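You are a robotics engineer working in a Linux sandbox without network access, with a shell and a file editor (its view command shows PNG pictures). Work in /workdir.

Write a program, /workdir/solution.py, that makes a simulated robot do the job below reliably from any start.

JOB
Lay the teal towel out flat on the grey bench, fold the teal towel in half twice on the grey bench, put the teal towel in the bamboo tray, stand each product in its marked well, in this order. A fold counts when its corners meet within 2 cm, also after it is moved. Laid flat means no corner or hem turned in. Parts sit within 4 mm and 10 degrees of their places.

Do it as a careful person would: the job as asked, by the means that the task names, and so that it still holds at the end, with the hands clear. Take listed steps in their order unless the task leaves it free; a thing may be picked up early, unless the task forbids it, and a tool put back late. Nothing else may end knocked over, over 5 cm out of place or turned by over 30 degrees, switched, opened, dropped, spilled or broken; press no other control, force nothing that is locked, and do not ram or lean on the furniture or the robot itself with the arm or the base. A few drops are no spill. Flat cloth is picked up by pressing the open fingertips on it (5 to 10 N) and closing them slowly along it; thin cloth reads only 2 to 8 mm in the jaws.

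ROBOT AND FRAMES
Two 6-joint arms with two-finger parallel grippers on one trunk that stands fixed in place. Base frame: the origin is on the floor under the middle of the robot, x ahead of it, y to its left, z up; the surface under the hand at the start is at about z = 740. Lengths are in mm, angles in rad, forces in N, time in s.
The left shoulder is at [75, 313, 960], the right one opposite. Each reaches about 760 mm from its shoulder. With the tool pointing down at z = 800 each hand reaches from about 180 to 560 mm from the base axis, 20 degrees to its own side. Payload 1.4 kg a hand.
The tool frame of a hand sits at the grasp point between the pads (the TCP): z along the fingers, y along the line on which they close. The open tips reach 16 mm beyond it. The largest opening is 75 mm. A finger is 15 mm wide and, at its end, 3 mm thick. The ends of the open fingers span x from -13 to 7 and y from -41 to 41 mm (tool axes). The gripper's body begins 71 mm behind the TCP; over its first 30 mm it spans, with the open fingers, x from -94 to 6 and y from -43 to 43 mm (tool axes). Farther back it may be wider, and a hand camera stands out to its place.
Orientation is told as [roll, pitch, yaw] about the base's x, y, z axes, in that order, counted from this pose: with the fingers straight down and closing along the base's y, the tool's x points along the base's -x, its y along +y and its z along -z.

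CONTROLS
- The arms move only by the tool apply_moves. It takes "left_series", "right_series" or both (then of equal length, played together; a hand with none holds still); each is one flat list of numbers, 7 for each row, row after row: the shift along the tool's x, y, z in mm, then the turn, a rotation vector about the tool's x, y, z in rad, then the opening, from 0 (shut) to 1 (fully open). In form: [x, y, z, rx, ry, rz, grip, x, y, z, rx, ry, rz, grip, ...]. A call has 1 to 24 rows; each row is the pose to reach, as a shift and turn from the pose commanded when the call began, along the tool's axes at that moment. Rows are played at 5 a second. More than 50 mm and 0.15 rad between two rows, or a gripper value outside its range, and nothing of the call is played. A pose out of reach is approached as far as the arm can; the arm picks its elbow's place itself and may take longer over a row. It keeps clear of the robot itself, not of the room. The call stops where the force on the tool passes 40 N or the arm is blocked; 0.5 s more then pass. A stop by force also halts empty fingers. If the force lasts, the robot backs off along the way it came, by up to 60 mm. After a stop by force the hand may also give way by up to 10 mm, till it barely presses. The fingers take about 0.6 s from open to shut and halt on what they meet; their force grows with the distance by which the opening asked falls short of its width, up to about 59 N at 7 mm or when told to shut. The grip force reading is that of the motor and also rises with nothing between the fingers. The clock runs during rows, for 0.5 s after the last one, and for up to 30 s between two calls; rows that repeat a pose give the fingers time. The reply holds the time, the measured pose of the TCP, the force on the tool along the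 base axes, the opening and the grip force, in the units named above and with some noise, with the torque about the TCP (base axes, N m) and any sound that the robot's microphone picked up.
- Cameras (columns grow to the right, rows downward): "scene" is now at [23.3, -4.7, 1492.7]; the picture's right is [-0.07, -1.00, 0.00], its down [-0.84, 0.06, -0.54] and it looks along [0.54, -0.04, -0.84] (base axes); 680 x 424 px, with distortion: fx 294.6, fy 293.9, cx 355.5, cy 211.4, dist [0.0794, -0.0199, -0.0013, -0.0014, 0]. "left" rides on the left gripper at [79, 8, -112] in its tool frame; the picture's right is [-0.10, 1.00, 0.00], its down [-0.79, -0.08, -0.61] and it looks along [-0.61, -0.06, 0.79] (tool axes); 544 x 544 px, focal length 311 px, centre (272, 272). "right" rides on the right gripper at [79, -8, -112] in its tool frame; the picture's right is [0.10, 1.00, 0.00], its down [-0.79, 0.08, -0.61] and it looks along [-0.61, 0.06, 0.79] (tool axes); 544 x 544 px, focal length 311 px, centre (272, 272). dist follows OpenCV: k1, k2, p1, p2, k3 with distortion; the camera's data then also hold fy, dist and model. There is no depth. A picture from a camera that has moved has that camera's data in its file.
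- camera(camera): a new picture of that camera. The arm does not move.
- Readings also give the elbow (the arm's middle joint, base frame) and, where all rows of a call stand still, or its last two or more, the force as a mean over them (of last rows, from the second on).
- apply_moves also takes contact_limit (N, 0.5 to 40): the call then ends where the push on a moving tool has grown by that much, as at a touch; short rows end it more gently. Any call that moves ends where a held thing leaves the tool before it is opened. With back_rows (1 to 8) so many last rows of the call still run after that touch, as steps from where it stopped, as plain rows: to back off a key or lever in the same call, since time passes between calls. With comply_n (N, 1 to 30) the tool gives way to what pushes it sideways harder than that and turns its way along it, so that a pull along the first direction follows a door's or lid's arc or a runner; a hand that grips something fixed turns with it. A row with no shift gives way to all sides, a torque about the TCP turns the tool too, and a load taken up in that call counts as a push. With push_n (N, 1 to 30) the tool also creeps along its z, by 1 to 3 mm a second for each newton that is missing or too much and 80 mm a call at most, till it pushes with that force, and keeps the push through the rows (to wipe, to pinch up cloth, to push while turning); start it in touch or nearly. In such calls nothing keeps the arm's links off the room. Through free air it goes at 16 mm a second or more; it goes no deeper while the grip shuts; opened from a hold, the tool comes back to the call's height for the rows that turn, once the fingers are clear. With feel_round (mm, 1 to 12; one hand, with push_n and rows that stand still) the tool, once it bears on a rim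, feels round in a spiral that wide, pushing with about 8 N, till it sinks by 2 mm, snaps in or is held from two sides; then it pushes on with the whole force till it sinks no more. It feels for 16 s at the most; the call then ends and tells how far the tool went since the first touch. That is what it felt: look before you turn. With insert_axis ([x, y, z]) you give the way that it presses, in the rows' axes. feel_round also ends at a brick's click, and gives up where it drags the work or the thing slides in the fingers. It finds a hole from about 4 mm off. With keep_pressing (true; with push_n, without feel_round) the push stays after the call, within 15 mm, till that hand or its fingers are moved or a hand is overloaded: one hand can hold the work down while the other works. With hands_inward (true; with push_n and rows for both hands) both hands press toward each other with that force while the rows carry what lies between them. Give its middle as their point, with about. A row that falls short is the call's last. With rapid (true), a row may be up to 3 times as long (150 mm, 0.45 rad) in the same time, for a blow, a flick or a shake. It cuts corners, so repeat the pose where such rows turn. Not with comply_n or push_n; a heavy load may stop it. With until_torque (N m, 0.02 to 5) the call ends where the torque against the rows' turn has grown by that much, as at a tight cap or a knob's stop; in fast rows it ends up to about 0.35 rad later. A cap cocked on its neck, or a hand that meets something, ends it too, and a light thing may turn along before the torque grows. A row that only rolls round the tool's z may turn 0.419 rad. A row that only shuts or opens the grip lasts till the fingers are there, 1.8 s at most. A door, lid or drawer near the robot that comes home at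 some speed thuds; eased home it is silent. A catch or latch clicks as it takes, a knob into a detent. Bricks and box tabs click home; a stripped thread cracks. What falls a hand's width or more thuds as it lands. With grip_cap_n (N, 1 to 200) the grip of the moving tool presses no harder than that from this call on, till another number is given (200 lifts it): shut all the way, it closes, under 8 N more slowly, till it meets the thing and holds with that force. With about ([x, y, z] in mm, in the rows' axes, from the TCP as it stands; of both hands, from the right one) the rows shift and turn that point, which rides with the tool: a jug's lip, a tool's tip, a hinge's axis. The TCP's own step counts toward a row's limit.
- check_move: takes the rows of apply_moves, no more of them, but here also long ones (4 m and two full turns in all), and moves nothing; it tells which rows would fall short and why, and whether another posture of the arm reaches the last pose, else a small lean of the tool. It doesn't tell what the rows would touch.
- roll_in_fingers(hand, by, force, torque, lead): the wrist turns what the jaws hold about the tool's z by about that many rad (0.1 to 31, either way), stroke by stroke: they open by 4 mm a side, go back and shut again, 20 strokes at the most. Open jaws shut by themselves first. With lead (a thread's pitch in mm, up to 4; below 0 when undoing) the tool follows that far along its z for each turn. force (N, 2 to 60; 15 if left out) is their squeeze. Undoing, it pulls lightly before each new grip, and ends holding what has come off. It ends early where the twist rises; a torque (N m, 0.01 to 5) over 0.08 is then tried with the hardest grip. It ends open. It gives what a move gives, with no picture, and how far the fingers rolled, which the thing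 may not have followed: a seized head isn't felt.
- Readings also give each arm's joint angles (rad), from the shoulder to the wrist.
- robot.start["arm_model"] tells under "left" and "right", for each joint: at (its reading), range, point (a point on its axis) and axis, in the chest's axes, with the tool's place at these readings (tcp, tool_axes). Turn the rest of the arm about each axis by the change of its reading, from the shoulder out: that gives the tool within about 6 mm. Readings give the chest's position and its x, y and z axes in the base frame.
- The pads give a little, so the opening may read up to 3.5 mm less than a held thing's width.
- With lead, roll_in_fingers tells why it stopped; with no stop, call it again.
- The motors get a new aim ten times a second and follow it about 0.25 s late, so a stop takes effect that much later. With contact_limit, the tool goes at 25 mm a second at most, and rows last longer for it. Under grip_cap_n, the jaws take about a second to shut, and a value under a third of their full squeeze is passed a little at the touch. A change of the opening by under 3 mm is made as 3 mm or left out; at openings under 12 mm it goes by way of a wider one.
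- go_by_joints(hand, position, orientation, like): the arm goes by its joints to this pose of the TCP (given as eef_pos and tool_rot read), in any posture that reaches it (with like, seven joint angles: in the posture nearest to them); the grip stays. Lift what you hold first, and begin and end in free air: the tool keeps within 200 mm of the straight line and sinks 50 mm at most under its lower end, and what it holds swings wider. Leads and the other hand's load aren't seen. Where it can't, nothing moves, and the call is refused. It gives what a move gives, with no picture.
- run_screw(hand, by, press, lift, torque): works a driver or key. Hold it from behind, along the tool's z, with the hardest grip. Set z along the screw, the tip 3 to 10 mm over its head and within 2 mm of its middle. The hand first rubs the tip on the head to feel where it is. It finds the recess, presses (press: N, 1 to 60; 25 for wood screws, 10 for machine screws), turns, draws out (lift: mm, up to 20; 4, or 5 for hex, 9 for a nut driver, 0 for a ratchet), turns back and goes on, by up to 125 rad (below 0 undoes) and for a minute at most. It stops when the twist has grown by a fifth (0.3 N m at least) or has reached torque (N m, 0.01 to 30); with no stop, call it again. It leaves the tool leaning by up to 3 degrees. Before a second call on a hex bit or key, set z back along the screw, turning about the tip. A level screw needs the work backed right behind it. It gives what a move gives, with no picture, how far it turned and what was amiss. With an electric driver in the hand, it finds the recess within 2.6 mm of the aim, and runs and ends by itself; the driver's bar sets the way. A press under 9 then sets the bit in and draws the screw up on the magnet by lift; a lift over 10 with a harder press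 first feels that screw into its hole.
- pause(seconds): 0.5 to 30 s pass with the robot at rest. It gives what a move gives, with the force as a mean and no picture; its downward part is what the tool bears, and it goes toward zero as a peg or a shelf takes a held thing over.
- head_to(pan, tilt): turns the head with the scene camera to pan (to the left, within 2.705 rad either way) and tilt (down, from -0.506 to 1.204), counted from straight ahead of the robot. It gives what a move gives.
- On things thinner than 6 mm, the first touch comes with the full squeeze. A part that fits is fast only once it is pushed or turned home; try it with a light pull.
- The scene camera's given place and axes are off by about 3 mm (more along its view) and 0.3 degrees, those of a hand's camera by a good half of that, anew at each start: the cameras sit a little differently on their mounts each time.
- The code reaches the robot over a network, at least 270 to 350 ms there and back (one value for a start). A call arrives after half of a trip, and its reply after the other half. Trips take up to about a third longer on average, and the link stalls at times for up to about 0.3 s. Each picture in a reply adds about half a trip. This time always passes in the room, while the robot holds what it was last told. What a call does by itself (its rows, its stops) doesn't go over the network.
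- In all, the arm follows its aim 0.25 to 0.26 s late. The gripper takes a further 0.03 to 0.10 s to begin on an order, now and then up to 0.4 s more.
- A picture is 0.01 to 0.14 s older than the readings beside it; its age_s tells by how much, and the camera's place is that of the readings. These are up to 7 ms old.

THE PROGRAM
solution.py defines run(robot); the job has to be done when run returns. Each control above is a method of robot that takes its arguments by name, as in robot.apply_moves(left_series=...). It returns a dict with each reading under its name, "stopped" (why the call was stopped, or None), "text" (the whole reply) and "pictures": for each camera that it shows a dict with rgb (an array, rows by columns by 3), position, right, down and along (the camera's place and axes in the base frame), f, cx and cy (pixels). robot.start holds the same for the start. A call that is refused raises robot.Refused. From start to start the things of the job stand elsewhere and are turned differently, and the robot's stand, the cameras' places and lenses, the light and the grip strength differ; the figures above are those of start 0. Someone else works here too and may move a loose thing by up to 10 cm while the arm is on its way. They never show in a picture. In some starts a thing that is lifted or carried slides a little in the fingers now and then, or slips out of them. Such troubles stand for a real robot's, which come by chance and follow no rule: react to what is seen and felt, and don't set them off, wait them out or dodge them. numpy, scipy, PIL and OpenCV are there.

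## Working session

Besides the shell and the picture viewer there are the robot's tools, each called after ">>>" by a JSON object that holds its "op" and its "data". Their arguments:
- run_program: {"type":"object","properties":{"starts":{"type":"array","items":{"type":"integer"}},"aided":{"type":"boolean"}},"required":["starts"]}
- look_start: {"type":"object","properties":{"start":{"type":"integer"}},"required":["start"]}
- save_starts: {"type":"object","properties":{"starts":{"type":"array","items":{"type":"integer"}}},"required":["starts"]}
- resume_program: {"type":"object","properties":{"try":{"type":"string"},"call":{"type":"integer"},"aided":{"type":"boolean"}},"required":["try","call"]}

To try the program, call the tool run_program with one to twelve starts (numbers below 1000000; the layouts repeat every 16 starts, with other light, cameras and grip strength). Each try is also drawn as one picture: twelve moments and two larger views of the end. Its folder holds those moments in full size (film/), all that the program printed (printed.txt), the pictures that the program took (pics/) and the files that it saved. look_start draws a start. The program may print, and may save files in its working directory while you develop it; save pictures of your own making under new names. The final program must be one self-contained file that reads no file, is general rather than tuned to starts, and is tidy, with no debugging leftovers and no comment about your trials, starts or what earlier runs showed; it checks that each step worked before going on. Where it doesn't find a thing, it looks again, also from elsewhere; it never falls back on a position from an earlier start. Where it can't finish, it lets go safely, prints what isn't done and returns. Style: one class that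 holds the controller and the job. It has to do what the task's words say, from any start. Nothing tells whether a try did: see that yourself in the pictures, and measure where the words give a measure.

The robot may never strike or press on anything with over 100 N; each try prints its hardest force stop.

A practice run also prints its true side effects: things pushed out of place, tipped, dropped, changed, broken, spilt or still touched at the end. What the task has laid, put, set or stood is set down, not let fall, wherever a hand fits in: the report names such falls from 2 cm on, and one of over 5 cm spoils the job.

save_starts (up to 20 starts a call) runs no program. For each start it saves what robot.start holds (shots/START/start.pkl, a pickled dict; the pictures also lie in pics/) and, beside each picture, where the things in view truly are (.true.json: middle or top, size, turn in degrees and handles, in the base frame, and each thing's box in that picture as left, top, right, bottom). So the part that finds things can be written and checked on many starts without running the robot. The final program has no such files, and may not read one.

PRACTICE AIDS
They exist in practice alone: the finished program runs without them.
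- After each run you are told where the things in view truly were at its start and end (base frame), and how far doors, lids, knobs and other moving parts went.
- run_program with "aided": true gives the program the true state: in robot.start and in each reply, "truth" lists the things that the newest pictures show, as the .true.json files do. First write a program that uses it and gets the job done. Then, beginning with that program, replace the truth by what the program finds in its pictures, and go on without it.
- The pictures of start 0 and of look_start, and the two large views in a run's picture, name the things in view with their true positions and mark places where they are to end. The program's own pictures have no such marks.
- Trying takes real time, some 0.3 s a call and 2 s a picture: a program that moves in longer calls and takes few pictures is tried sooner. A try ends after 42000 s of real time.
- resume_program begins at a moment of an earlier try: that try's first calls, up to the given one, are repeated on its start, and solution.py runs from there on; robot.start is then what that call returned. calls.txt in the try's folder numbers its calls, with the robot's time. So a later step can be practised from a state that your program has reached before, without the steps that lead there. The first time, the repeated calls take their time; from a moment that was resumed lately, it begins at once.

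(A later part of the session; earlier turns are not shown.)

```bash
cd /workdir; cat src/c_see.py src/d_towel.py
```

```text
    # -------------------------------------------------------------- pictures

    def look(self, camera):
        """A new picture, white-balanced on the bench, with the camera's true place."""
        picture = self.robot.camera(camera=camera)["pictures"][camera]
        view = {
            "camera": camera,
            "given": (np.array(picture["position"], float),
                      np.array([picture[axis] for axis in ("right", "down", "along")], float).T),
            "focal": np.array([picture["f"], picture.get("fy", picture["f"])]),
            "centre": np.array([picture["cx"], picture["cy"]]) - 0.5,
            "dist": picture.get("dist", [0] * 5),
            "slack": np.zeros(6),
        }
        rgb = np.asarray(picture["rgb"], "f4")
        clear = np.ones(rgb.shape[:2], "u1")
        if camera in HANDS:
            view["read"] = self.read_pose(camera)
        self.aim_camera(view)
        for hand in HANDS:
            for part in self.arm_parts(hand, hand == camera):
                if hand == camera or ((part - view["eye"]) @ view["axes"][:, 2]).min() > 20:
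                    cv2.fillConvexPoly(clear, cv2.convexHull(project(view, part).astype("i4")), 0)
        view["clear"] = clear.astype("f4")
        pixels = project(view, ground(200, 900, -500, 500, BENCH, 8))
        colours = sample(rgb, pixels)[sample(view["clear"], pixels) > 0.99]
        if len(colours) < 20:
            colours = rgb.reshape(-1, 3)
        darkest = colours.min(1)
        view["rgb"] = rgb / np.median(colours[darkest >= 0.8 * np.percentile(darkest, 95)], 0).clip(20)
        return view

    def overlook(self):
        """A picture of the whole bench with the hands out of the way."""
        self.park()
        return self.look("scene")

    def arm_parts(self, hand, own_view):
        """Points whose convex hulls cover the arm; for its own camera only the gripper."""
        p, R = self.pose(hand)
        half = self.gap(hand) / 2
        parts = [[(x, y, z) for x in (12, -96) for y in (-46, 46) for z in (-66, -130)]]
        for side in (-1, 1):
            parts.append([(x, side * (half + y), 17) for x in (6, -8) for y in (-2, 4)]
                         + [(x, side * (half + y), z) for x in (12, -82) for y in (-2, 27) for z in (-48, -72)])
        parts = [np.array(part) @ R.T + p for part in parts]
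        if not own_view:
            joints = [*arm_joints(hand, p, R)[0][1:5], R @ [-44, 0, -110] + p]
            links = [(*pair, 48) for pair in zip(joints, joints[1:])] + [(joints[3], R @ [92, 0, -115] + p, 24)]
            ball = unit(np.indices((3, 3, 3)).reshape(3, -1).T - 1.0)
            parts += [np.r_[a + radius * ball, b + radius * ball] for a, b, radius in links]
        return parts

    def aim_camera(self, view):
        """Set the view's eye and axes from its given place and the calibration, and for a hand its true pose."""
        eye, axes = view["given"]
        camera = view["camera"]
        mount = self.mounts[camera]
        if camera in HANDS:
            p, R = view["read"]
            true_p, true_R = self.true_pose(camera, p, R)
            eye, axes = true_p + true_R @ R.T @ (eye - p), true_R @ R.T @ axes
        view["eye"] = eye + axes @ mount[:3] + view["slack"][:3]
        view["axes"] = turn(view["slack"][3:]) @ axes @ turn(mount[3:])
        if camera in HANDS:
            twist = turn(view["slack"][3:])
            view["tool"] = eye + view["slack"][:3] + twist @ (true_p - eye), twist @ true_R

    # -------------------------------------------------------------- fitting edge models to pictures

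    def trace(self, view, spots, across, span, contrast=None):
        """Search span pixels to each side of these spots for an edge with the given contrast, or with any. Gives
        the edges' pixels, their strengths (0 where there is none), and where the spot is in plain view."""
        step = max(0.5, span / 20)
        offsets = np.arange(-span - 3 * step, span + 3.1 * step, step)
        pixels = spots[:, None] + offsets[:, None] * across[:, None]
        if ("light", step) not in view:
            view["light", step] = cv2.GaussianBlur(view["rgb"] ** 2, (0, 0), 1.4 * step)
        light = sample(view["light", step], pixels)
        clear = sample(view["clear"], pixels) > 0.99
        rise = (light[:, 4:] - light[:, :-4]) * (clear[:, 4:] & clear[:, :-4])[..., None]
        if contrast is None:
            weight = 0.7 / (light[:, 5:-1] + light[:, 1:-5] + 0.03)
            steps = [np.linalg.norm(weight * part, axis=2) for part in (rise[:, :-2], rise[:, 1:-1], rise[:, 2:])]
        else:
            steps = [(contrast[:, None] * part).sum(2) for part in (rise[:, :-2], rise[:, 1:-1], rise[:, 2:])]
        before, peak, after = steps
        offsets, rows = offsets[3:-3], np.arange(len(spots))
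        strong = (peak >= before) & (peak > after) & (peak > 0.05) & (before > 0) & (after > 0)
        best = (strong * np.minimum(peak, 0.6 if contrast is None else 0.3) * (1 - 0.5 * (offsets / span) ** 2)).argmax(1)
        before, peak, after = before[rows, best], peak[rows, best], after[rows, best]
        shift = offsets[best] + step / 2 * (before - after) / np.minimum(before - 2 * peak + after, -1e-6)
        visible = clear[:, len(offsets) // 2 + 3]
        return spots + shift[:, None] * across, peak * (strong[rows, best] & visible), visible

    def match_edges(self, view, name, span):
        """Search for a thing's expected edges; gives points, pixels and directions, and how many are in view."""
        candidates, normals, contrast, coarse = EDGES[name]
        if view["camera"] == "scene":
            span = min(span, 4)
        pose = self.things[name]
        candidates, normals = placed(pose, candidates), placed((0, 0, pose[2]), normals)
        spots = project(view, candidates)
        along = project(view, candidates[:, 0] + 0.1 * np.cross(UP, normals)) - spots[:, 0]
        across = unit(along[:, ::-1] * [1, -1])
        across *= np.sign(((project(view, candidates[:, 0] + 0.1 * normals) - spots[:, 0]) * across).sum(1))[:, None]
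        outermost = np.arange(len(spots)), (spots * across[:, None]).sum(2).argmax(1)
        pixels, strength, visible = self.trace(view, spots[outermost], across, span, contrast)
        visible &= coarse | (span <= 8)
        if name == "bench" and view["camera"] == "scene":
            visible &= normals[:, 0] > -0.5  # the robot's own deck hides the near edge
        found = visible & (strength > 0)
        return candidates[outermost][found], pixels[found], across[found], visible.sum()

    def fit(self, views, names, spans, calibrate=(), still=False, slack=1.0):
        """Fit the named things' edges to the views, by moving the things (unless they are still), each view's
        camera within its slack, and the cameras to calibrate. Gives each view's share of edges that match."""
        hands = [hand for hand in HANDS if hand in calibrate]
        blocks = {name: (self.things[name], np.array([30, 30, 10]) * (1e-5 if still else 1)) for name in names}
        for i, view in enumerate(views):
            blocks[i] = view["slack"], slack * np.repeat([1, 0.003], 3)
        for camera in calibrate:
            blocks["mount", camera] = self.mounts[camera], np.repeat([1.2, 0.002] if camera in HANDS else [2, 0.003], 3)
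        for hand in hands:
            blocks["joints", hand] = self.errors[hand], [0.02, 0.05, 0.06, 0.07, 0.04, 0.04] + [0.015] * 4
        ends = np.cumsum([len(values) for values, _ in blocks.values()])
        columns = {key: slice(end - len(blocks[key][0]), end) for key, end in zip(blocks, ends)}
        prior = np.diag(1 / np.concatenate([sigma for _, sigma in blocks.values()]) ** 2)
        for hand in hands:  # the joints' errors mostly cancel out at the fingertips
            p = np.array([400, 300 * SIDE[hand], 780])
            pivots, axes, shares, _ = arm_joints(hand, p, facing())
            shift = np.cross(axes, p - pivots).T @ shares / 5
            prior[columns["joints", hand], columns["joints", hand]] += shift.T @ shift
        counts = np.zeros((len(views), len(names), 2))
        for span in spans:
            matches = {(i, name): self.match_edges(view, name, span) for i, view in enumerate(views) for name in names}
            for _ in range(3):
                system = prior.copy()
                slope = prior @ np.concatenate([values * (key not in names) for key, (values, _) in blocks.items()])
                steps = {name: self.things[name].copy() for name in names}
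                for (i, name), (points, pixels, across, visible) in matches.items():
                    error, rows = self.edge_errors(views[i], i, name, points, pixels, across, calibrate)
                    jacobian = np.zeros((len(error), len(prior)))
                    for key, part in rows.items():
                        jacobian[:, columns[key]] = part
                    weight = (1 + (error / (0.3 * span)) ** 2) ** -2 / (0.6 * span) ** 2
                    system += jacobian.T @ (jacobian * weight[:, None])
                    slope += jacobian.T @ (weight * error)
                    counts[i, names.index(name)] = (abs(error) < 1).sum(), visible
                change = np.linalg.solve(system, -slope)
                for key, (values, _) in blocks.items():
                    values += change[columns[key]]
                for view in views:
                    self.aim_camera(view)
                for (i, name), (points, *rest) in matches.items():
                    own = placed((0, 0, -steps[name][2]), points - at_height(steps[name], 0))
                    matches[i, name] = placed(self.things[name], own), *rest
        return counts[..., 0].sum(1) / np.maximum(counts[..., 1].sum(1), 40)

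    def lock_on(self, view, names):
        """A first guess at an arm's errors: of several tries, the one whose edges fit its picture best."""
        hand, best = view["camera"], (-1, None)
        for pitch in np.radians([0, -3, 3]):
            for side in np.radians([0, -2.5, 2.5]):
                self.errors[hand][:] = np.r_[-0.45 * side, 0.7 * pitch, -0.9 * pitch, 1.2 * pitch, side, np.zeros(5)]
                self.mounts[hand][:] = view["slack"][:] = 0
                self.aim_camera(view)
                share = self.fit([view], names, (24, 14, 8, 5, 3), [hand], still=True)[0]
                if share > best[0]:
                    best = share, self.errors[hand].copy()
        self.errors[hand][:] = best[1]
        self.mounts[hand][:] = view["slack"][:] = 0
        self.aim_camera(view)
        return best[0]

    def edge_errors(self, view, index, name, points, pixels, across, calibrate):
        """How far the points lie from their edges, in pixels, and how that changes with each block of unknowns."""
        error, *nudged = (((project(view, points + d) - pixels) * across).sum(1)
                          for d in np.vstack([np.zeros(3), 0.01 * np.eye(3)]))
        push = (np.array(nudged) - error).T / 0.01
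        twist = np.cross(points - view["eye"], push)
        spin = np.radians(np.cross(points - at_height(self.things[name], 0), push)[:, 2])
        rows = {name: np.c_[push[:, :2], spin], index: -np.c_[push, twist]}
        camera = view["camera"]
        if camera in calibrate:
            rows["mount", camera] = -np.c_[push @ view["axes"], twist @ view["axes"]]
            if camera in HANDS:
                pivots, axes, shares, _ = arm_joints(camera, *view["read"])
                rows["joints", camera] = -(np.cross(points[:, None] - pivots, push[:, None]) * axes).sum(2) @ shares
        return error, rows

    # -------------------------------------------------------------- finding the furniture

    def find_bench(self, view):
        """The bench's pose, from its far edge and its two side edges."""
        grid = ground(450, 1400, -1000, 1000, BENCH, 4)
        grey = sample(view["rgb"], project(view, grid)).min(2) > 0.5
        grey = cv2.morphologyEx(grey.astype("u1"), cv2.MORPH_OPEN, np.ones((9, 9)))
        outline = max(cv2.findContours(grey, cv2.RETR_EXTERNAL, cv2.CHAIN_APPROX_NONE)[0], key=cv2.contourArea)[:, 0]
        outline = grid[outline[:, 1], outline[:, 0]]
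        best = (0, None)
        for yaw in np.arange(-20, 20.5, 0.5):
            x, y, _ = placed((0, 0, -yaw), outline).T
            xs, ys = np.arange(400, 800, 4), np.arange(-300, 300, 4)
            far = (abs(x - 425 - xs[:, None]) < 8).sum(1)
            sides = (abs(abs(y - ys[:, None]) - 595) < 8).sum(1)
            if far.max() + sides.max() > best[0]:
                centre = placed((0, 0, yaw), [xs[far.argmax()], ys[sides.argmax()], 0])
                best = far.max() + sides.max(), np.array([centre[0], centre[1], yaw])
        return best[1]

    def find_wooden(self, view, name):
        """The pose of the tray or the caddy that fits a level view of the bench best, near the last one if any."""
        scale = 0.4

        def detail(rgb):
            log = np.log(rgb.astype("f4") + 0.06)
            layers = np.dstack([log.mean(2), 1.5 * (log[..., 0] - log[..., 1]), 1.5 * (log[..., 2] - log[..., 1])])
            wide = 12 if name == "caddy" else 30
            return cv2.GaussianBlur(layers, (0, 0), 2 * scale) - cv2.GaussianBlur(layers, (0, 0), wide * scale)

        size = 270 if name == "caddy" else 370
        window = (100, 1000, -750, 650)
        if name in self.things:
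            window = self.things[name][[0, 0, 1, 1]] + np.array([-1, 1, -1, 1]) * (size / 2 + 115)
        grid = ground(*window, CADDY_TOP, 1 / scale)
        level = detail(sample(view["rgb"], project(view, grid), 0.8))
        patch = ground(-size / 2, size / 2, -size / 2, size / 2, 0, 1 / scale)
        best = (-1, None)
        for yaw in range(0, 360 if name == "caddy" else 90, 5):
            x, y, _ = np.moveaxis(placed((0, 0, -yaw), patch), -1, 0)
            model = np.full(patch.shape, 0.9)
            model[(abs(x) < 100) & (abs(y) < 65) if name == "caddy" else np.maximum(abs(x), abs(y)) < 120] = WOOD
            for well_x, well_y, radius, colour in WELLS.values() if name == "caddy" else ():
                model[np.hypot(x - well_x, y - well_y) < radius] = WOOD / 2
                model[(abs(x - well_x) < 25.5) & (abs(y - label_row(well_y)) < 6)] = colour
            _, score, _, (column, row) = cv2.minMaxLoc(cv2.matchTemplate(level, detail(model), cv2.TM_CCORR_NORMED))
            if score > best[0]:
                best = score, np.array([*(grid[row, column, :2] + size / 2), yaw], float)
        return best[1]

    # -------------------------------------------------------------- calibrating

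    def viewpoint(self, hand, target, distance, yaw=0, tilt=20, roll=0):
        """A pose from which the hand's camera sees the target clear of the fingers; yaw counts from the arm."""
        R = facing(bearing(target - arm_base(hand)) + yaw, tilt, roll)
        return target - R @ (distance * np.array([-0.22, 0, 0.975]) + [79, 8 * SIDE[hand], -112]), R

    def survey(self, names=("tray", "caddy")):
        """Find the tray or the caddy in the scene camera's picture, if need be with the head turned aside."""
        def fits(name):
            return name in self.things and self.fit([view], [name], (4, 4, 2))[0] > 0.45

        pan, tilt = self.head
        known = {name: pose.copy() for name, pose in self.things.items()}
        for aside in (0, 0.3, -0.3):
            if aside:
                self.reading = self.robot.head_to(pan=pan + aside, tilt=tilt)
            view = self.overlook()
            if "bench" not in self.things:
                known["bench"] = self.things["bench"] = self.find_bench(view)
            for name in names:
                if not fits(name):
                    self.things[name] = self.find_wooden(view, name)
            missing = [name for name in names if not fits(name)]
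            if not missing:
                break
            self.things = {name: pose.copy() for name, pose in known.items()}
        if aside:
            self.reading = self.robot.head_to(pan=pan, tilt=tilt)
        if missing:
            raise Unfinished(f"the {missing[0]} isn't to be seen")
        return view

    def calibrate(self):
        """Measure both arms' errors and the cameras' mounts from a few pictures of the furniture."""
        views = [self.survey()]
        self.fit(views, FURNITURE, (4, 4, 2))
        targets = {"left": at_height(self.things["caddy"], 760), "right": at_height(self.things["tray"], 760)}
        angles = {"left": [(340, 0, 35, 0), (280, -60, 20, 30), (280, 60, 20, -30)],
                  "right": [(330, 0, 10, 0), (300, 80, 10, -20), (320, -40, 20, 20)]}
        for i in range(3):
            self.travel({hand: self.viewpoint(hand, targets[hand], *angles[hand][i]) for hand in HANDS})
            for hand in HANDS:
                views.append(self.look(hand))
                if i == 0:
                    self.lock_on(views[-1], FURNITURE)
        return self.fit(views, FURNITURE, (14, 8, 5, 3, 2, 2), HANDS + ("scene",))

    # -------------------------------------------------------------- seeing the towel

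    def towel_outline(self, view, z=CLOTH - 1, folded=False):
        """The towel's outline at height z, anticlockwise in steps of 1 mm, and which of it is in plain view."""
        light = cv2.GaussianBlur(view["rgb"], (0, 0), 0.7) ** 2
        grid = ground(160, 900, -680, 520, z, 1.0)
        pixels = project(view, grid)
        red, green, blue = np.moveaxis(sample(light, pixels), -1, 0)
        clear = sample(view["clear"], pixels) > 0.99
        teal, sheen = ((green > ratio * red + 0.01) & (blue > 0.53 * green) & (blue < 1.4 * green) & clear
                       for ratio in (1.75, 1.2 if folded else 1.75))
        teal = cv2.morphologyEx(teal.astype("u1"), cv2.MORPH_OPEN, np.ones((3, 3)))
        teal = cv2.morphologyEx(teal, cv2.MORPH_CLOSE, np.ones((41, 41))) & sheen  # cloth seen aslant looks pale
        outlines = cv2.findContours(teal, cv2.RETR_EXTERNAL, cv2.CHAIN_APPROX_NONE)[0]
        if not outlines or max(map(cv2.contourArea, outlines)) < 400:
            return None, None
        cells = max(outlines, key=cv2.contourArea)[::-1, 0]
        plain = cv2.erode(clear.astype("u1"), np.ones((7, 7)))[cells[:, 1], cells[:, 0]]
        points = gaussian_filter1d(grid[cells[:, 1], cells[:, 0]], 1.5, axis=0, mode="wrap")
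        run = np.r_[0, np.linalg.norm(np.diff(points, axis=0), axis=1).cumsum()]
        steps = np.arange(0, run[-1])
        return np.array([np.interp(steps, run, column) for column in points.T]).T, np.interp(steps, run, plain) > 0.5

    def towel_corners(self, view, z=CLOTH - 1, folded=False):
        """The outline's corners as (point, inward bearing, merit), the most like a free corner of the towel first."""
        outline, plain = self.towel_outline(view, z, folded)
        if outline is None:
            return []
        ahead, behind = (unit(np.roll(outline, n, 0) - outline) for n in (-18, 18))
        bend = np.degrees(np.arctan2(np.cross(ahead, behind)[:, 2], (ahead * behind).sum(1))) % 360
        corners = []
        for i in np.flatnonzero((bend == minimum_filter1d(bend, 25, mode="wrap")) & (bend < 140)):
            sides, lengths = [], []
            for way in (1, -1):
                index = (i + way * np.arange(5, 70)) % len(outline)
                seen = outline[index[:np.r_[plain[index], False].argmin()]]
                if len(seen) >= 10:
                    middle = seen[:20].mean(0)
                    along = np.linalg.svd(seen[:20] - middle)[2][0]
                    along *= np.sign(along @ (middle - outline[i]))
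                    sides.append((middle, along))
                    lengths.append(np.r_[abs(np.cross(along, seen - middle)[:, 2]) < 3, False].argmin())
            if len(sides) == 2:
                (a, u), (b, v) = sides
                angle = (bearing(v) - bearing(u)) % 360
                point = a + u * np.cross(b - a, v)[2] / np.cross(u, v)[2] if 30 < angle < 150 else outline[i]
                blunt = np.linalg.norm(outline - point, axis=1).min()
                merit = min(lengths) / 2 - 0.7 * max(0, abs(angle - 90) - 8) - 5 * max(0, blunt - 3)
                corners.append((point if blunt < 8 else outline[i], bearing(u) + angle / 2, merit))
        return sorted(corners, key=lambda corner: -corner[2])

    def towel_quad(self, view, layers=1):
        """The outline's four outermost points (near right, far right, far left, near left), the lengths of the
        sides that start at them, and the outline's share of the open towel's area."""
        outline, _ = self.towel_outline(view, BENCH + 4 * min(layers, 3))
        if outline is None:
            raise Unfinished("the towel isn't to be seen")
        angle = (cv2.minAreaRect(outline[:, :2].astype("f4"))[2] + 45) % 90 - 45
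        quad = np.array([outline[(outline @ heading(angle + a)).argmax()] for a in (-135, -45, 45, 135)])
        sides = np.linalg.norm(quad - np.roll(quad, -1, 0), axis=1)
        return quad, sides, cv2.contourArea(outline[:, :2].astype("f4")) / TOWEL ** 2

    def towel_end(self, view, near, outward, across, height):
        """Where the towel's side, seen from beside it, ends in the outward direction; None if not near the point.
        The end is measured in a plane that faces the camera, so that its height matters little."""
        outline, plain = self.towel_outline(view, BENCH + 2, True)
        if outline is None:
            return None
        axes, origin = np.array([outward, across, UP]), at_height(near, BENCH)
        points, eye = (outline - origin) @ axes.T, axes @ (view["eye"] - origin)
        end = 0
        for window in (70, 32):
            side = points[abs(points[:, 0] - end + window) < window / 2, 1].min(initial=99)
            sight = np.array([0, side - eye[1], height - eye[2]])
            profile = eye + (points - eye) * ((sight @ sight) / ((points - eye) @ sight))[:, None]
            reach = np.where(np.hypot(profile[:, 1] - side, profile[:, 2] - height) < 16, profile[:, 0], -999)
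            end = reach.max()
        return near + end * outward + side * across if np.hypot(end, side) < 60 and plain[reach.argmax()] else None
```

```bash
cd /workdir; cat src/e_cloth.py; cat dev/x15.py; cat dev/build.py
```

```text
    # -------------------------------------------------------------- handling the towel

    def find_lane(self, view):
        """The middle of the free strip of bench between the tray and the goods."""
        grid = ground(200, 565, -500, 450, BENCH + 8, 2)
        red, _, blue = np.moveaxis(sample(view["rgb"], project(view, grid)), -1, 0)
        wooden = grid[(red > 1.5 * blue + 0.1).sum(1) > 2, 0, 1]
        right = placed(self.things["tray"], [(x, y, 0) for x in (-120, 120) for y in (-120, 120)])[:, 1].max()
        left = wooden[wooden > right + 100].min(initial=450)
        margin = min(175, (left - right) / 2)
        return np.clip(-60, right + margin, left - margin)

    def pinch_pose(self, hand, point, yaws):
        """The tool's orientation, of these yaws, for a pinch at a point, and its merit; below zero it won't do."""
        options = [(min(self.room(hand, *by_tips(point + lift * UP, facing(yaw, tilt))) for lift in (-10, 70))
                    - 2, yaw, tilt) for yaw in yaws for tilt in (0, 10, -10, 20, -20, 30, -30, 40)]
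        room, yaw, tilt = max(options, key=lambda o: min(o[0], 8) - abs(o[2]) / 10 - 3 * yaws.index(o[1]))
        return facing(yaw, tilt), room

    def press(self, spots, opening, depth=14):
        """Set the fingertips down on the cloth, each hand at its (point, rotation), and press with some 8 N."""
        self.move({hand: [by_tips(p + 14 * UP, R)] for hand, (p, R) in spots.items()}, opening=opening)
        self.move({hand: [by_tips(p + at_height(p - self.tips(hand), -depth), R)] for hand, (p, R) in spots.items()},
                  step=8)

    def pinch(self, spots, opening, depth=14, sweeps=None):
        """Press the open fingers on the cloth and close them slowly along it. With a sweep (direction, roll) the
        leading finger stays where it is, and the hand rolls on so that the other one keeps down on the bench."""
        self.press(spots, opening, depth)
        pressed = {hand: self.aim(hand) for hand in spots}

        def row(hand, index, gap):
            p, R = pressed[hand]
            direction, roll = sweeps[hand] if sweeps else (np.zeros(3), 0)
            closed = (opening - max(gap, 6)) / 2
            share = min(1, (opening / max(gap, 6) - 1) / (opening / 20 - 1))
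            tips = p + TIP * R[:, 2] + closed * direction - 0.6 * (index % 2) * UP
            return *by_tips(tips, leaning(R, bearing(direction), share * roll)), gap

        for _ in range(4):
            if self.play({hand: [row(hand, i, gap) for i, gap in enumerate(
                    [*np.linspace(self.opening[hand], min(13, self.opening[hand]), 13)[1:], 0, 0])] for hand in spots}):
                break
            self.opening.update({hand: self.gap(hand) * (self.gap(hand) > 13) for hand in spots})
            self.move({hand: [row(hand, 0, self.gap(hand))[:2]] for hand in spots}, step=8)

    def holds(self, hand):
        return self.opening[hand] == 0 and self.gap(hand) > 1.2

    def set_opening(self, hands, opening):
        self.play({hand: [(*self.aim(hand), opening)] for hand in hands})

    def rise(self, hands, by=50):
        """Lift the hands, also where a first call ends because the fingers turn out to be empty."""
        tops = [{hand: (self.tips(hand) + by * UP, self.aim(hand)[1]) for hand in hands}]
        return self.carry(tops, step=25, rest=0) or self.carry(tops, step=25, rest=0)

    def drape(self, stations, **options):
        """Carry the cloth through stations. Tells whether the hands got there and still hold it."""
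        return self.carry(stations, **options) and all(self.holds(hand) for hand in stations[0])

    def let_go(self, hands=HANDS, opening=45):
        self.set_opening(hands, opening)
        self.rise(hands, 60)
        self.park(hands)

    def take_corner(self, hand, corner, grips):
        """Pinch a corner, seen as (point, inward bearing, merit), and lift it a little. Gives the grip that held."""
        point, inward, _ = corner
        for attempt, (inset, aside, twist, opening) in enumerate(grips):
            def spot():
                place = point + inset * heading(inward) - aside * SIDE[hand] * heading(inward + 90)
                return place, *self.pinch_pose(hand, place, [inward + twist * SIDE[hand]])

            place, R, room = spot()
            if room < 0:
                continue
            if self.pose(hand)[0][2] < 830:
                self.move({hand: [by_tips(place + 75 * UP, R)]}, opening=OPEN)
            else:
                self.travel({hand: by_tips(place + 75 * UP, R)}, opening=OPEN)
            near = [c for c in self.towel_corners(self.look(hand))
                    if np.linalg.norm(c[0] - point) < 25 and abs(wrapped(c[1] - inward)) < 30]
            if not near:
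                return None
            point, inward, _ = near[0]
            self.pinch({hand: spot()[:2]}, opening)
            self.rise([hand], 45)
            if self.holds(hand):
                return twist
        return None

    def spread(self, corners, shake):
        """Take the towel by two corners, let it hang and lay it down again; with shake it first hangs by one."""
        first = max(corners, key=lambda c: c[2] - abs(wrapped(c[1] - 10)) / 12)
        flip = 180 * (abs(wrapped(first[1] - 35)) > 100)
        twists = {"right": self.take_corner("right", first, [(24, 0, flip, 42), (33, 0, flip, 50), (40, 0, flip, 62)])}
        if twists["right"] is None:
            return self.let_go(["right"])
        way = [(300, -110, 845, 38, 0), (305, -169, 795, 60, 25)]
        if shake:
            spot = self.tips("right")
            way[:1] = [(spot[0], spot[1] - self.lane, 900, 30, 10), (470, 30, 1100, 45, 45), (420, -20, 960, 50, 25)]
        held = self.drape([{"right": (np.array([x, self.lane + y, z]), facing(yaw, tilt))}
                           for x, y, z, yaw, tilt in way], step=30)

        def adjacent(corner):
            """How much a corner looks like the other end of a hem that leads to the right hand."""
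            hem = self.tips("right") - corner[0]
            twist = wrapped(corner[1] - bearing(hem))
            return (corner[2] - 0.4 * min(abs(twist - 45), abs(twist + 45) + 15)
                    - max(0, abs(np.linalg.norm(hem) - 265) - 45) / 3)

        second = max(self.towel_corners(self.look("scene")), key=adjacent, default=None) if held else None
        if second:
            flip = 180 * (abs(wrapped(second[1] + 35)) > 100)
            grips = [(28, 14, 45, 42), (28, 14, 45, 46), (33, 0, 0, 54)] if not flip else [(26, 0, 180, 44)] * 2
            twists["left"] = self.take_corner("left", second, grips)
        if twists.get("left") is None:
            self.carry([{"right": (at_height(self.tips("right"), CLOTH + 10), self.aim("right")[1])}], step=20)
            return self.let_go()
        half = np.clip(np.linalg.norm(self.tips("left") - self.tips("right")) / 2 - 3, 105, 130)

        def hem(x, z, reach):
            return {hand: (np.array([x, self.lane + half * SIDE[hand], z]),
                           leaning(leaning(facing((twists[hand] % 180 * 0.9 - 52) * SIDE[hand]), -90 * SIDE[hand], 17),
                                   0, reach)) for hand in HANDS}

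        self.carry([hem(330, 880, 10), hem(450, 1025, 25), hem(530, 1045, 38)], step=30)
        self.lay_down([hem(440, 890, 20), hem(325, 778, 5), hem(275, 757, -5), hem(250, 753, -12), hem(250, 741, -12)])

    def lay_down(self, stations):
        """Lay the hanging towel down along stations, also if one hand has lost it, and let go."""
        if not self.carry(stations, step=20):
            self.carry(stations[1:], step=20)
        self.let_go()

    def redrape(self, quad):
        """Lift the towel by its far corners till it hangs, and lay it down away from the robot."""
        across = unit(quad[2] - quad[1])
        along = np.cross(UP, across)
        holding = self.take_edge({"right": (quad[1], along, across), "left": (quad[2], along, -across)}, 1)
        if holding is None:
            return self.let_go()
        half = (TOWEL - sum(inset for inset, _ in holding.values())) / 2 - 6

        def hem(x, z):
            return {hand: (np.array([x, self.lane + half * SIDE[hand], z]), facing(-90 * SIDE[hand])) for hand in HANDS}

        self.carry([hem(470, 830), hem(370, 1030), hem(275, 1050)], step=30)
        self.lay_down([hem(330, 920), hem(440, 800), hem(495, 762), hem(505, 750)])

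    def smooth(self, quad):
        """Draw the two near corners towards the robot and apart, with the shut fingers pressing on them."""
        spots, ends = {}, {}
        for hand, corner in (("right", quad[0]), ("left", quad[3])):
            R = leaning(leaning(facing(-60 * SIDE[hand]), -90 * SIDE[hand], 10), 0, -8)
            spots[hand] = corner + 28 * unit(quad.mean(0) - corner), R
            ends[hand] = by_tips((225, self.lane + 141 * SIDE[hand], CLOTH - 13), R)
        if self.travel({hand: by_tips(p + 50 * UP, R) for hand, (p, R) in spots.items()}, opening=0):
            self.press(spots, 0, 12)
            self.move({hand: [pose] for hand, pose in ends.items()}, step=10)
            self.rise(HANDS, 60)

    def lay_flat(self):
        """Get the towel to lie flat in the lane, with four free corners. Gives those."""
        smoothed = spreads = redrapes = 0
        for _ in range(20):
            view = self.overlook()
            quad, sides, area = self.towel_quad(view)
            corners = self.towel_corners(view)
            free = [any(np.linalg.norm(point - q) < 15 and abs(wrapped(inward - bearing(quad.mean(0) - q))) < 25
                        and merit > 0 for point, inward, merit in corners) for q in quad]
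            self.robot.p('FLAT', round(area, 3), sides.round(), free, quad[[0, 3], :2].round().tolist())
            in_lane = (abs(quad[[0, 3], :2] - [(220, self.lane - 157), (220, self.lane + 157)]) < 35).all()
            if area > 0.955 and all(free) and sides.min() > 290 and in_lane:
                return quad
            if area > 0.85 and smoothed < 1 + all(free):
                smoothed += 1
                self.smooth(quad)
                continue
            smoothed = 0
            if area > 0.6 and free[1] and free[2] and min(sides[3], 290) < sides[1] < 335 and redrapes <= spreads:
                self.redrape(quad)
                redrapes += 1
            elif corners:
                self.spread(corners, spreads > 0 and area < 0.7)
                spreads += 1
        raise Unfinished("the towel won't lie flat")

    def take_edge(self, grips, layers):
        """Pinch and raise corners that lie in so many layers; a grip is (corner, along, across), two directions into
        the cloth, and the fingers close along the first. Gives each hand's way across and its tilt, or None."""
        back, across_by, opening, roll, more_roll, least_tilt = PINCHES[layers]
        holding = {}

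        def sweep(hand, p, R):
            along = grips[hand][1]
            tips = p + TIP * R[:, 2] + opening / 2 * along
            return along, next((angle for angle in range(more_roll, 0, -2)
                                if self.room(hand, *by_tips(tips, leaning(R, bearing(along), angle))) > 1), 0)

        def spot(hand, height):
            corner, along, across = grips[hand]
            point = at_height(corner + back * along + across_by * across, BENCH + 4.5 * layers)
            for tilt in range(least_tilt, 41, 5):
                R = leaning(facing(bearing(across), tilt), bearing(along), roll)
                if self.room(hand, *by_tips(point, R)) > 3:
                    break
            return point + height * UP, R

        if not self.travel(self.station({hand: spot(hand, 60) for hand in grips}), opening=OPEN):
            return None
        for _ in range(3):
            empty = [hand for hand in grips if hand not in holding]
            for hand in empty:
                corner, along, across = grips[hand]
                grips[hand] = self.towel_end(self.look(hand), corner, -along, across, 4.5 * layers), along, across
                if grips[hand][0] is None:
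                    return None
            poses = {hand: self.eased(hand, *spot(hand, 0)) for hand in empty}
            self.pinch({hand: (p + TIP * R[:, 2], R) for hand, (p, R) in poses.items()}, opening,
                       14 + 4 * (layers == 4), {hand: sweep(hand, *pose) for hand, pose in poses.items()})
            self.robot.p('SWEEP', {hand: sweep(hand, *pose)[1] for hand, pose in poses.items()})
            taken = {hand: ((self.tips(hand) - grips[hand][0]) @ grips[hand][2],
                            np.degrees(np.arcsin(poses[hand][1][:, 2] @ grips[hand][2]))) for hand in empty}
            self.rise(empty, 28)
            holding.update({hand: taken[hand] for hand in empty if self.holds(hand)})
            if len(holding) == len(grips):
                return holding
            self.shift([hand for hand in empty if hand not in holding], 30 * UP, opening=OPEN)
            back, opening, roll = back + 2, min(OPEN, opening + 6), roll + 3
        return None

    def fold(self, quad, layers):
        """Fold the far edge onto the near one. Tells whether the hands held it all the way."""
        along = unit(quad[0] + quad[3] - quad[1] - quad[2])
        across = {hand: SIDE[hand] * np.cross(UP, along) for hand in HANDS}
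        holding = self.take_edge({"right": (quad[1], along, across["right"]),
                                  "left": (quad[2], along, across["left"])}, layers)
        if holding is None:
            self.let_go()
            return False
        x, y, _ = quad[[0, 3]].mean(0)  # the rising hands draw the towel off the robot and to the middle of the lane
        drawn = np.array([max(0, 280 - x), np.clip(self.lane + 5 - y, -15, 15) * (layers == 1), 0])
        ends = {"right": quad[0] + drawn, "left": quad[3] + drawn}
        span = np.linalg.norm(self.tips("left") - self.tips("right"))

        def station(before, height, trail):
            tips = {hand: at_height(ends[hand] - (short + before) * along + (holding[hand][0] + inwards) * across[hand],
                                    BENCH + 7 * layers + height) for hand, (short, inwards) in FOLDS[layers].items()}
            strain = max(0, np.linalg.norm(tips["left"] - tips["right"]) - span - 4)
            return {hand: (tips[hand] + strain / 2 * across[hand],
                           leaning(facing(bearing(across[hand]), holding[hand][1]), bearing(-along), trail))
                    for hand in HANDS}

        # The way down is steep, so that the flap doesn't drag the towel along, and ends with the hem lying flat.
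        held = True
        for way in ([(200, 80, 0), (178, 152, 0), (135, 122, 0), (95, 94, 0), (60, 70, 0)], [(25, 40, 20)],
                    [(11, 22, 35), (0, 9, 40)]):
            if not self.drape([station(*place) for place in way], step=12):
                held = False
                self.carry([station(25, 40, 20), station(0, 12, 30)], step=12)
                break
            seen = {hand: self.towel_end(self.look(hand), ends[hand], along, across[hand], 4.5 * layers)
                    for hand in HANDS}
            moved = {hand: corner - ends[hand] for hand, corner in seen.items() if corner is not None}
            for hand in HANDS:
                ends[hand] = ends[hand] + moved.get(hand, sum(moved.values()))
                if hand in moved: self.robot.p('W', hand, ends[hand], None, (self.tips(hand) - ends[hand]).round(), np.round(holding[hand]))
        aside = {hand: self.aim(hand)[1][:, 1] * np.sign(self.aim(hand)[1][2, 1]) for hand in HANDS}
        self.play({hand: [(*self.aim(hand, (gap - 5) / 2 * aside[hand]), gap) for gap in (12, 20, 28, 36, 44, 44)]
                   for hand in HANDS})
        self.carry([station(-4, 27, 34), station(-18, 42, 26), station(-18, 90, 10)], step=10)
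        return held

    def slide(self, hand, start, end):
        """Press the open fingers on the folded towel and slide it over the bench; start and end are (point, yaw)."""
        self.travel(self.station({hand: (start[0] + 45 * UP, facing(start[1]))}), opening=OPEN)
        self.press({hand: (start[0], facing(start[1]))}, OPEN, 9)
        z = self.aim(hand)[0][2] - TIP
        self.carry([{hand: (at_height(start[0] + share * (end[0] - start[0]), z),
                            facing(start[1] + share * (end[1] - start[1])))} for share in (0.25, 0.5, 0.75, 1)], step=12)
        self.rise([hand], 60)

    def stroke(self, quad):
        """Hold the stack down where its creases meet and stroke its top layer out towards the loose corners."""
        out = unit(quad[3] - quad[1])
        middle = at_height(quad.mean(0), BENCH + 20)
        pin = middle - 62 * out, leaning(facing(45), bearing(out), 20)
        R = leaning(facing(-45), bearing(-out), 25)
        self.travel(self.station({"right": (pin[0] + 40 * UP, pin[1]), "left": (middle + 15 * out + 40 * UP, R)}),
                    opening=24)
        self.press({"right": pin}, 24, 22)
        self.carry([{"left": (at_height(p, BENCH + z), R)} for p, z in
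                    ((middle + 15 * out, 30), (middle + 20 * out, 13), (quad[3], 13), (quad[3] + 25 * out, 30))], step=8)
        self.rise(HANDS, 50)

    def put_in_tray(self, quad):
        """Take the stack by the middle of its first crease, which faces the tray, and draw it over the rim."""
        along, across = unit(quad[3] - quad[0]), unit(quad[1] - quad[0])
        holding = self.take_edge({"right": (quad[0], along, across)}, 4)
        if holding is None:
            self.let_go(["right"])
            return False
        tray = self.things["tray"]
        yaw = (tray[2] + 45) % 90 - 45

        def station(back, z, lean=0):
            return {"right": (at_height(tray, z) + back * heading(yaw + 90) + (holding["right"][0] - 78) * heading(yaw),
                              leaning(facing(yaw), yaw + 90, lean))}

        held = self.drape([{"right": (at_height(self.tips("right"), 790), facing(bearing(across)))},
                           station(110, 815), station(-25, 805), station(-45, 765, 20)], step=12)
        self.let_go(["right"], 55)
        return held
ORD={}
def fmt(x): return str(np.round(x).astype(int).tolist()).replace(' ','')
def tw(j,s,tag,n=1):
    v=j.overlook(); t=s.truth['teal towel']; c=np.array(t['own_corners']); q,L,a=j.towel_quad(v,n); s.mark(tag)
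    s.p('TW',tag,q.round().tolist(),L.round(),a,c.tolist())
    if tag=='smooth': print(t['lies_open'],int(j.reading['clock']),end=' | '); return q,a
    if tag=='f1':
        r=np.argsort(c[:,1]); R=sorted(r[:2],key=lambda i:c[i,2]); Lf=sorted(r[2:],key=lambda i:c[i,2]); ORD['o']=[R[0],R[1],Lf[1],Lf[0]]
    A,B,C,D=c[ORD['o']]
    if tag in('f1','turned'):
        u=unit(at_height(A+B-C-D,0)); w=np.cross(u,UP); F=np.array([u,w]).T   # u: out of the near end, w: out of the open side
        print(tag,fmt([(B-A)@F,(C-D)@F*[-1,1]]),end=' | ')
    else:
        yaw=(cv2.minAreaRect(q[:,:2].astype('f4'))[2]+45)%90-45; F=np.array([-heading(yaw),heading(yaw+90)]).T
        print(tag,fmt(np.array([B-A,C-A,D-A])@F),int(np.linalg.norm(c[:,None,:2]-c[:,:2],axis=-1).max()),end=' | ')
    return q,a
def peek(j,s,spots,tag):
    """spots: hand -> (point, yaw, tilt)"""
    poses={}
    for h,(p,yaw,tilt) in spots.items():
        R=facing(yaw,tilt); t=p-R@(180*np.array([-0.22,0,0.975])+[79,8*SIDE[h],-112]); poses[h]=(t+TIP*R[:,2],R)
    j.travel(j.station(poses),opening=OPEN) if j.pose(next(iter(spots)))[0][2]>900 else j.carry([poses])
    for h in spots: j.look(h); s.p('PEEK',tag,h,s.n)
def main(j,s):
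    stage=STAGE
    if not STATE:
        s.p('cal',j.calibrate().round(2).tolist(),j.things); j.lane=j.find_lane(j.overlook()); s.p('lane',j.lane); s.mark('cal')
    if stage<1: j.lay_flat()
    if stage<2:
        q,a=tw(j,s,'smooth')
        if not j.fold(q,1): print('nofold')
    if stage<3:
        q,a=tw(j,s,'f1',2)
        if a>.6: return
        for t in(-10,35): peek(j,s,{'right':(q[0]+8*UP,90,t),'left':(q[3]+8*UP,-90,t)},'f1')
        j.park(['left'])
        c=at_height(q.mean(0),749); a=bearing(q[2]+q[3]-q[0]-q[1])-90; j.slide('right',(c,a+88),(np.array([348,j.lane,749.]),-10))
    if stage<4:
        q,a=tw(j,s,'turned',2)
        if not j.fold(q,2): print('nofold')
    q,a=tw(j,s,'f2',3)
    if a>.32: return
    j.stroke(q); q,a=tw(j,s,'stroked',3)
    for y,t in((-60,-10),(-45,30),(-95,45)): peek(j,s,{'left':(q[3]+5*UP,y,t)},'f2')
    j.park(['left'])
    j.put_in_tray(q); q,a=tw(j,s,'tray',4)
    yaw=(j.things['tray'][2]+45)%90-45; c=q[np.argmax(q@heading(yaw+135))]
    for y,t in((-30,-10),(-45,25)): peek(j,s,{'right':(c+10*UP,y+yaw,t)},'tray')
STAGE=0
"build.py EXPERIMENT [RUNPREFIX MARK] -> solution.py"
import sys,glob,pickle
src=''.join(open(f).read() for f in sorted(glob.glob('/workdir/src/*.py')))
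if len(sys.argv)>1:
    S=[]
    for pre,mark in zip(sys.argv[2::2],sys.argv[3::2]):
        for d in sorted(glob.glob(f'/workdir/runs/{pre}*')):
            try: st=pickle.load(open(d+'/states.pkl','rb')).get(mark)
            except Exception: continue
            if st:
                calls={int(l.split()[0]):l for l in open(d+'/calls.txt') if l[0].isdigit()}; n=st[0]
                while 'camera' in calls.get(n,''): n-=1
                S.append((n,st[1],d.split('/')[-1])); print(d.split('/')[-1],n,end='; ')
    src+=f'\nSTATES={S!r}\n'+open('/workdir/dev/dbg.py').read()+open(f'/workdir/dev/{sys.argv[1]}.py').read()
compile(src,'s','exec'); open('/workdir/solution.py','w').write(src)
```

```bash
cd /workdir; cat src/d_wares.py src/f_wares.py
```

```text
    # -------------------------------------------------------------- seeing the products
    # A product's pose is six numbers: its middle, and its axis from foot to cap.

    def likeness(self, view, name, blur):
        """A map of the view's edges (by their doubled angle) and of how much it has the colour of a product's cap."""
        if blur not in view:
            smooth = cv2.GaussianBlur(np.log(view["rgb"] + 0.1).astype("f4"), (0, 0), 0.8)
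            smooth += smooth - smooth.mean(2, keepdims=True)  # steps in colour count double
            gx, gy = (cv2.Sobel(smooth, -1, i, 1 - i) / 8 for i in (1, 0))
            tensor = np.dstack([(gx * gx - gy * gy).sum(2), (2 * gx * gy).sum(2)])
            tensor /= (np.linalg.norm(tensor, axis=2, keepdims=True) + 0.02 ** 2) ** 0.8
            view[blur] = cv2.GaussianBlur(tensor * cv2.erode(view["clear"], None)[..., None], (0, 0), blur)
        off = np.linalg.norm(chroma(view["rgb"]) - chroma(SHAPES[name][3]), axis=2)
        colour = view["clear"] * (view["rgb"].max(2) > 0.3) / (1 + (off / 0.2) ** 4)
        return np.dstack([view[blur], cv2.GaussianBlur(colour, (0, 0), blur)]).astype("f4")

    def product_scores(self, view, likeness, name, poses):
        """How well a view bears out each of these poses of a product."""
        points, directions, faces, inside = product_model(name)
        middles, axes = poses[:, :3], unit(poses[:, 3:])
        towards = unit(view["eye"] - middles)
        across = unit(np.cross(towards, axes))
        frames = np.stack([across, np.cross(axes, across), axes], 1)
        pixels, ahead, within = (project(view, middles[:, None] + own @ frames)
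                                 for own in (points, points + 0.5 * directions, inside))
        dx, dy = np.moveaxis(ahead - pixels, -1, 0)
        length = np.hypot(dx, dy) + 1e-6
        edges = sample(likeness, pixels)
        strength = (edges[..., 0] * (dy * dy - dx * dx) - edges[..., 1] * 2 * dx * dy) / length ** 2
        weights = length * (faces * (towards * axes).sum(1, keepdims=True) >= 0)
        return (strength * weights).sum(1) / weights.sum(1) * (0.1 + sample(likeness, within)[..., 2].mean(1))

    def surface(self, points):
        """The height of the caddy or the bench under these points."""
        caddy = self.things["caddy"]
        own = placed((0, 0, -caddy[2]), points - at_height(caddy, 0))
        return np.where((abs(own[:, :2]) < (100, 65)).all(1), CADDY_TOP, BENCH)

    def product_prior(self, name, poses):
        """How likely these poses of a product are in themselves: it is mostly upright, and never sunk in wood."""
        rise = unit(poses[:, 3:])[:, 2]
        in_well = (rise > 0.995) & (np.linalg.norm(poses[:, :3] - self.seat(name)[:3], axis=1) < 6)
        return np.where(in_well, 1.5 + (name in self.stood),
                        (underside(name, poses) > self.surface(poses[:, :3]) - 8) * (1 + 0.3 * (rise > 0.85)))

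    def fit_product(self, views, name, poses, spreads):
        """From these first guesses, the product's pose that fits the views best, and its score in each view. The
        spreads are the sizes of the changes to try, round by round."""
        chance = np.random.default_rng(0)
        for spread in spreads:
            maps = [self.likeness(view, name, max(0.5, spread * (0.3 if view["camera"] == "scene" else 0.9)))
                    for view in views]
            for _ in range(3):
                scores = np.array([self.product_scores(view, likeness, name, poses)
                                   for view, likeness in zip(views, maps)])
                order = np.argsort(-scores.sum(0) * self.product_prior(name, poses))
                best, score = poses[order[0]], scores[:, order[0]]
                cells = np.round(poses[order[:3000], :3] / (2 * spread))
                poses = poses[order[np.sort(np.unique(cells, axis=0, return_index=True)[1])[:int(6 + 10 * spread)]]]
                changes = chance.normal(0, spread, (len(poses) * 60, 6)) * np.repeat([1, 0.04], 3)
                changes[::3, 3:] = 0
                poses = np.r_[poses, np.tile(poses, (60, 1)) + changes * chance.uniform(0.2, 1, (len(changes), 1))]
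        return np.r_[best[:3], unit(best[3:])], score

    def find_product(self, views, name):
        """Search the bench for a product that stands or lies; gives its pose and its score in each view."""
        radius, height = SHAPES[name][:2]
        spots = ground(240, 800, -200, 600, 0, 5).reshape(-1, 3)
        spots[:, 2] = self.surface(spots)
        guesses = np.array([np.c_[spots + middle * UP, np.tile(axis, (len(spots), 1))] for middle, axis in
                            [(6 + height / 2, UP)] + [(3 + radius, heading(angle)) for angle in range(0, 360, 20)]])
        caps = guesses[..., :3] + (height / 2 - 4) * guesses[..., 3:]
        cues = np.array([sample(self.likeness(view, name, 4), project(view, caps)) for view in views])
        cue = (cues[..., 2] * np.linalg.norm(cues[..., :2], axis=-1) ** 0.5).sum(0)
        guesses = guesses.reshape(-1, 6)[np.argsort(-cue.ravel())[:20000]]
        known = [self.seat(name), self.products.get(name, guesses[0])]
        return self.fit_product(views, name, np.r_[known, guesses], (4, 2.5, 1.2))

    def refine_product(self, view, name, guess, freedom):
        """Fit a product's outline to a view; the rows of freedom are the likely changes of the guessed pose.
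        Gives the pose and how well its sides, its foot and its cap match."""
        amounts = np.zeros(len(freedom))
        for span in (6, 4, 3, 2, 2):
            pose = guess + amounts @ freedom
            points, normals, parts = product_outline(name, pose, view["eye"])
            spots = project(view, points)
            push = np.stack([project(view, points + 0.01 * d) - spots for d in np.eye(3)], 1) / 0.01
            across = unit((normals[..., None] * push).sum(1))
            pixels, strength, visible = self.trace(view, spots, across, span)
            colours = sample(view["rgb"], np.array([pixels - 3 * across, pixels + 3 * across]))
            inside, outside = np.linalg.norm(chroma(colours) - chroma(SHAPES[name][3]), axis=2)
            strength *= (parts != 1) | (inside < outside + 0.12)  # the foot has the cap's colour
            error, push = ((spots - pixels) * across).sum(1), (push * across[:, None]).sum(2)
            jacobian = np.c_[push, push * ((points - pose[:3]) @ pose[3:])[:, None]] @ freedom.T
            weight = (strength > 0) * (1 + (error / (0.5 * span)) ** 2) ** -2 / (0.6 * span) ** 2
            amounts -= np.linalg.solve(np.eye(len(freedom)) + jacobian.T @ (jacobian * weight[:, None]),
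                                       amounts + jacobian.T @ (weight * error))
        pose = guess + amounts @ freedom
        matches = np.bincount(parts, np.tanh(4 * strength) / (1 + error ** 2), 3)
        shares = (matches + 1) / (np.bincount(parts, visible, 3) + 3)
        return np.r_[pose[:3], unit(pose[3:])], (shares + 0.05).prod() ** (1 / 3) - 0.05

    def see_product(self, view, name, guess, freedom, reach, cost):
        """The best outline fit from first guesses within reach of this one: across it, along it and in depth.
        Each mm that a fit lies off the guess costs it so much of its score."""
        ray = unit(guess[:3] - view["eye"])
        across = unit(np.cross(guess[3:], ray))
        axes = np.c_[[across, np.cross(ray, across), ray], np.zeros((3, 3))]
        fits = [self.refine_product(view, name, guess + shift @ axes, freedom)
                for shift in product(*(range(-size, size + 1, 4) for size in reach))]
        return max(((pose, score - cost * np.linalg.norm(pose - guess)) for pose, score in fits), key=lambda f: f[1])

    def hide_products(self, view, before=None):
        """Leave out the parts of a view that the products cover: all of them, or those that stand before one."""
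        rim = np.array([heading(angle) for angle in range(0, 360, 30)])
        distances = {name: np.linalg.norm((pose[:3] - view["eye"])[:2]) for name, pose in self.products.items()}
        for name, pose in self.products.items():
            radius, height = SHAPES[name][:2]
            points = np.r_[(radius + 2) * rim - height / 2 * UP, (radius + 2) * rim + (height / 2 + 2) * UP]
            points = pose[:3] + points @ swing(UP, pose[3:]).T
            ahead = ((points - view["eye"]) @ view["axes"][:, 2]).min() > 10
            if ahead and distances[name] < distances.get(before, np.inf):
                cv2.fillConvexPoly(view["clear"], cv2.convexHull(project(view, points).astype("i4")), 0)

    def see_caddy(self, view):
        """Fit the caddy to a close view, in which the products hide a part of it. Tells whether it was found."""
        start, clear = self.things["caddy"], view["clear"].copy()
        self.hide_products(view)
        for shift in sorted(product(range(-12, 13, 6), repeat=2), key=np.linalg.norm):
            self.things["caddy"], view["slack"] = start + [*shift, 0], np.zeros(6)
            self.aim_camera(view)
            if self.fit([view], ["caddy"], (8, 8, 5, 3, 2), slack=3)[0] > 0.6:
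                break
            self.things["caddy"] = start
        view["clear"] = clear
        return self.things["caddy"] is not start

    # -------------------------------------------------------------- planning for the products

    def seat(self, name):
        """The pose of a product that stands in its well."""
        return np.r_[placed(self.things["caddy"], (*WELLS[name][:2], WELL_FLOOR + SHAPES[name][1] / 2)), UP]

    def seated(self, name):
        off = self.products[name] - self.seat(name)
        return np.hypot(*off[:2]) < 7 and off[2] < 8 and np.linalg.norm(off[3:]) < 0.15

    def grasp(self, name, pose, spin, tilt):
        """The hand's pose on a product, tilted against the product's axis and spun about it."""
        radius, height = SHAPES[name][:2]
        towards = bearing(pose[3:] if pose[5] < 0.7 else pose[:3] - arm_base("left"))
        R = swing(UP, pose[3:]) @ facing(towards + spin, tilt)
        p = pose[:3] + (max(32, height - 30) - height / 2) * pose[3:]
        lowest = p[2] + (hand_balls(2 * radius + 18)[:12, :3] @ R[2]).min()
        return p + max(0, max(BENCH, underside(name, pose)) + 4 - lowest) * UP, R

    def clearances(self, name, pose, tilts, others):
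        """For each tilt and spin of the hand on a product: how clear it is of each of the other (name, pose) and,
        last, of the furniture and the arm's own limits. Beyond 15 mm the plainer grasp is the better one."""
        table = np.full((len(tilts), len(SPINS), len(others) + 1), -99.0)
        balls = hand_balls(2 * SHAPES[name][0] + 18)
        caddy = self.things["caddy"]
        for (i, tilt), (k, spin) in product(enumerate(tilts), enumerate(SPINS)):
            p, R = self.grasp(name, pose, spin, tilt)
            if arm_joints("left", p, R)[3] < -8 or abs(R[2, 1]) > np.hypot(*pose[3:5]) * pose[5] + 0.05:
                continue
            points = balls[:, :3] @ R.T + p
            outside = abs(placed((0, 0, -caddy[2]), points - at_height(caddy, BENCH))) - (100, 65, CADDY_TOP - BENCH)
            distances = []
            for other, other_pose in others:
                along = (points - other_pose[:3]) @ other_pose[3:]
                across = np.linalg.norm(points - other_pose[:3] - along[:, None] * other_pose[3:], axis=1)
                distances.append(np.hypot((abs(along) - SHAPES[other][1] / 2).clip(0),
                                          (across - SHAPES[other][0]).clip(0)) + 99 * (other == name))
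            distances.append(np.minimum(np.linalg.norm(outside.clip(0), axis=1), points[:, 2] - BENCH - 8)
                             + 15 * (np.arange(len(balls)) < 24))  # the fingers' ends have to get close
            clear = (np.array(distances) - balls[:, 3]).min(1)
            table[i, k] = np.minimum(clear, min(15, 1.5 * self.room("left", p, R))) - (1 - R[0, 0] ** 2) - abs(tilt) / 30
        return table

    def plan(self, names):
        """The next of these products to take, in the order that keeps the hand clearest to the end: that clearance,
        the product, and the grasp's spin and tilt."""
        others = [(name, pose) for name in SHAPES for pose in (self.products[name], self.seat(name))]
        tables = {name: [self.clearances(name, pose, TILTS, others) for pose in (self.products[name], self.seat(name))]
                  for name in names}

        @cache
        def best(waiting):
            there = [*((name in names and name not in waiting) == bool(i % 2) for i, (name, _) in enumerate(others)), True]
            options = []
            for name in waiting:
                pick, place = (table[..., there].min(2) for table in tables[name])
                clear = np.minimum(pick.max(1), place.max(1))
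                rest = best(waiting - {name})[0] if len(waiting) > 1 else 0
                options.append((np.exp(-clear.max() / 4) + rest, clear.max(), name,
                                SPINS[pick[clear.argmax()].argmax()], TILTS[clear.argmax()]))
            return min(options)

        return best(frozenset(names))[1:]
```

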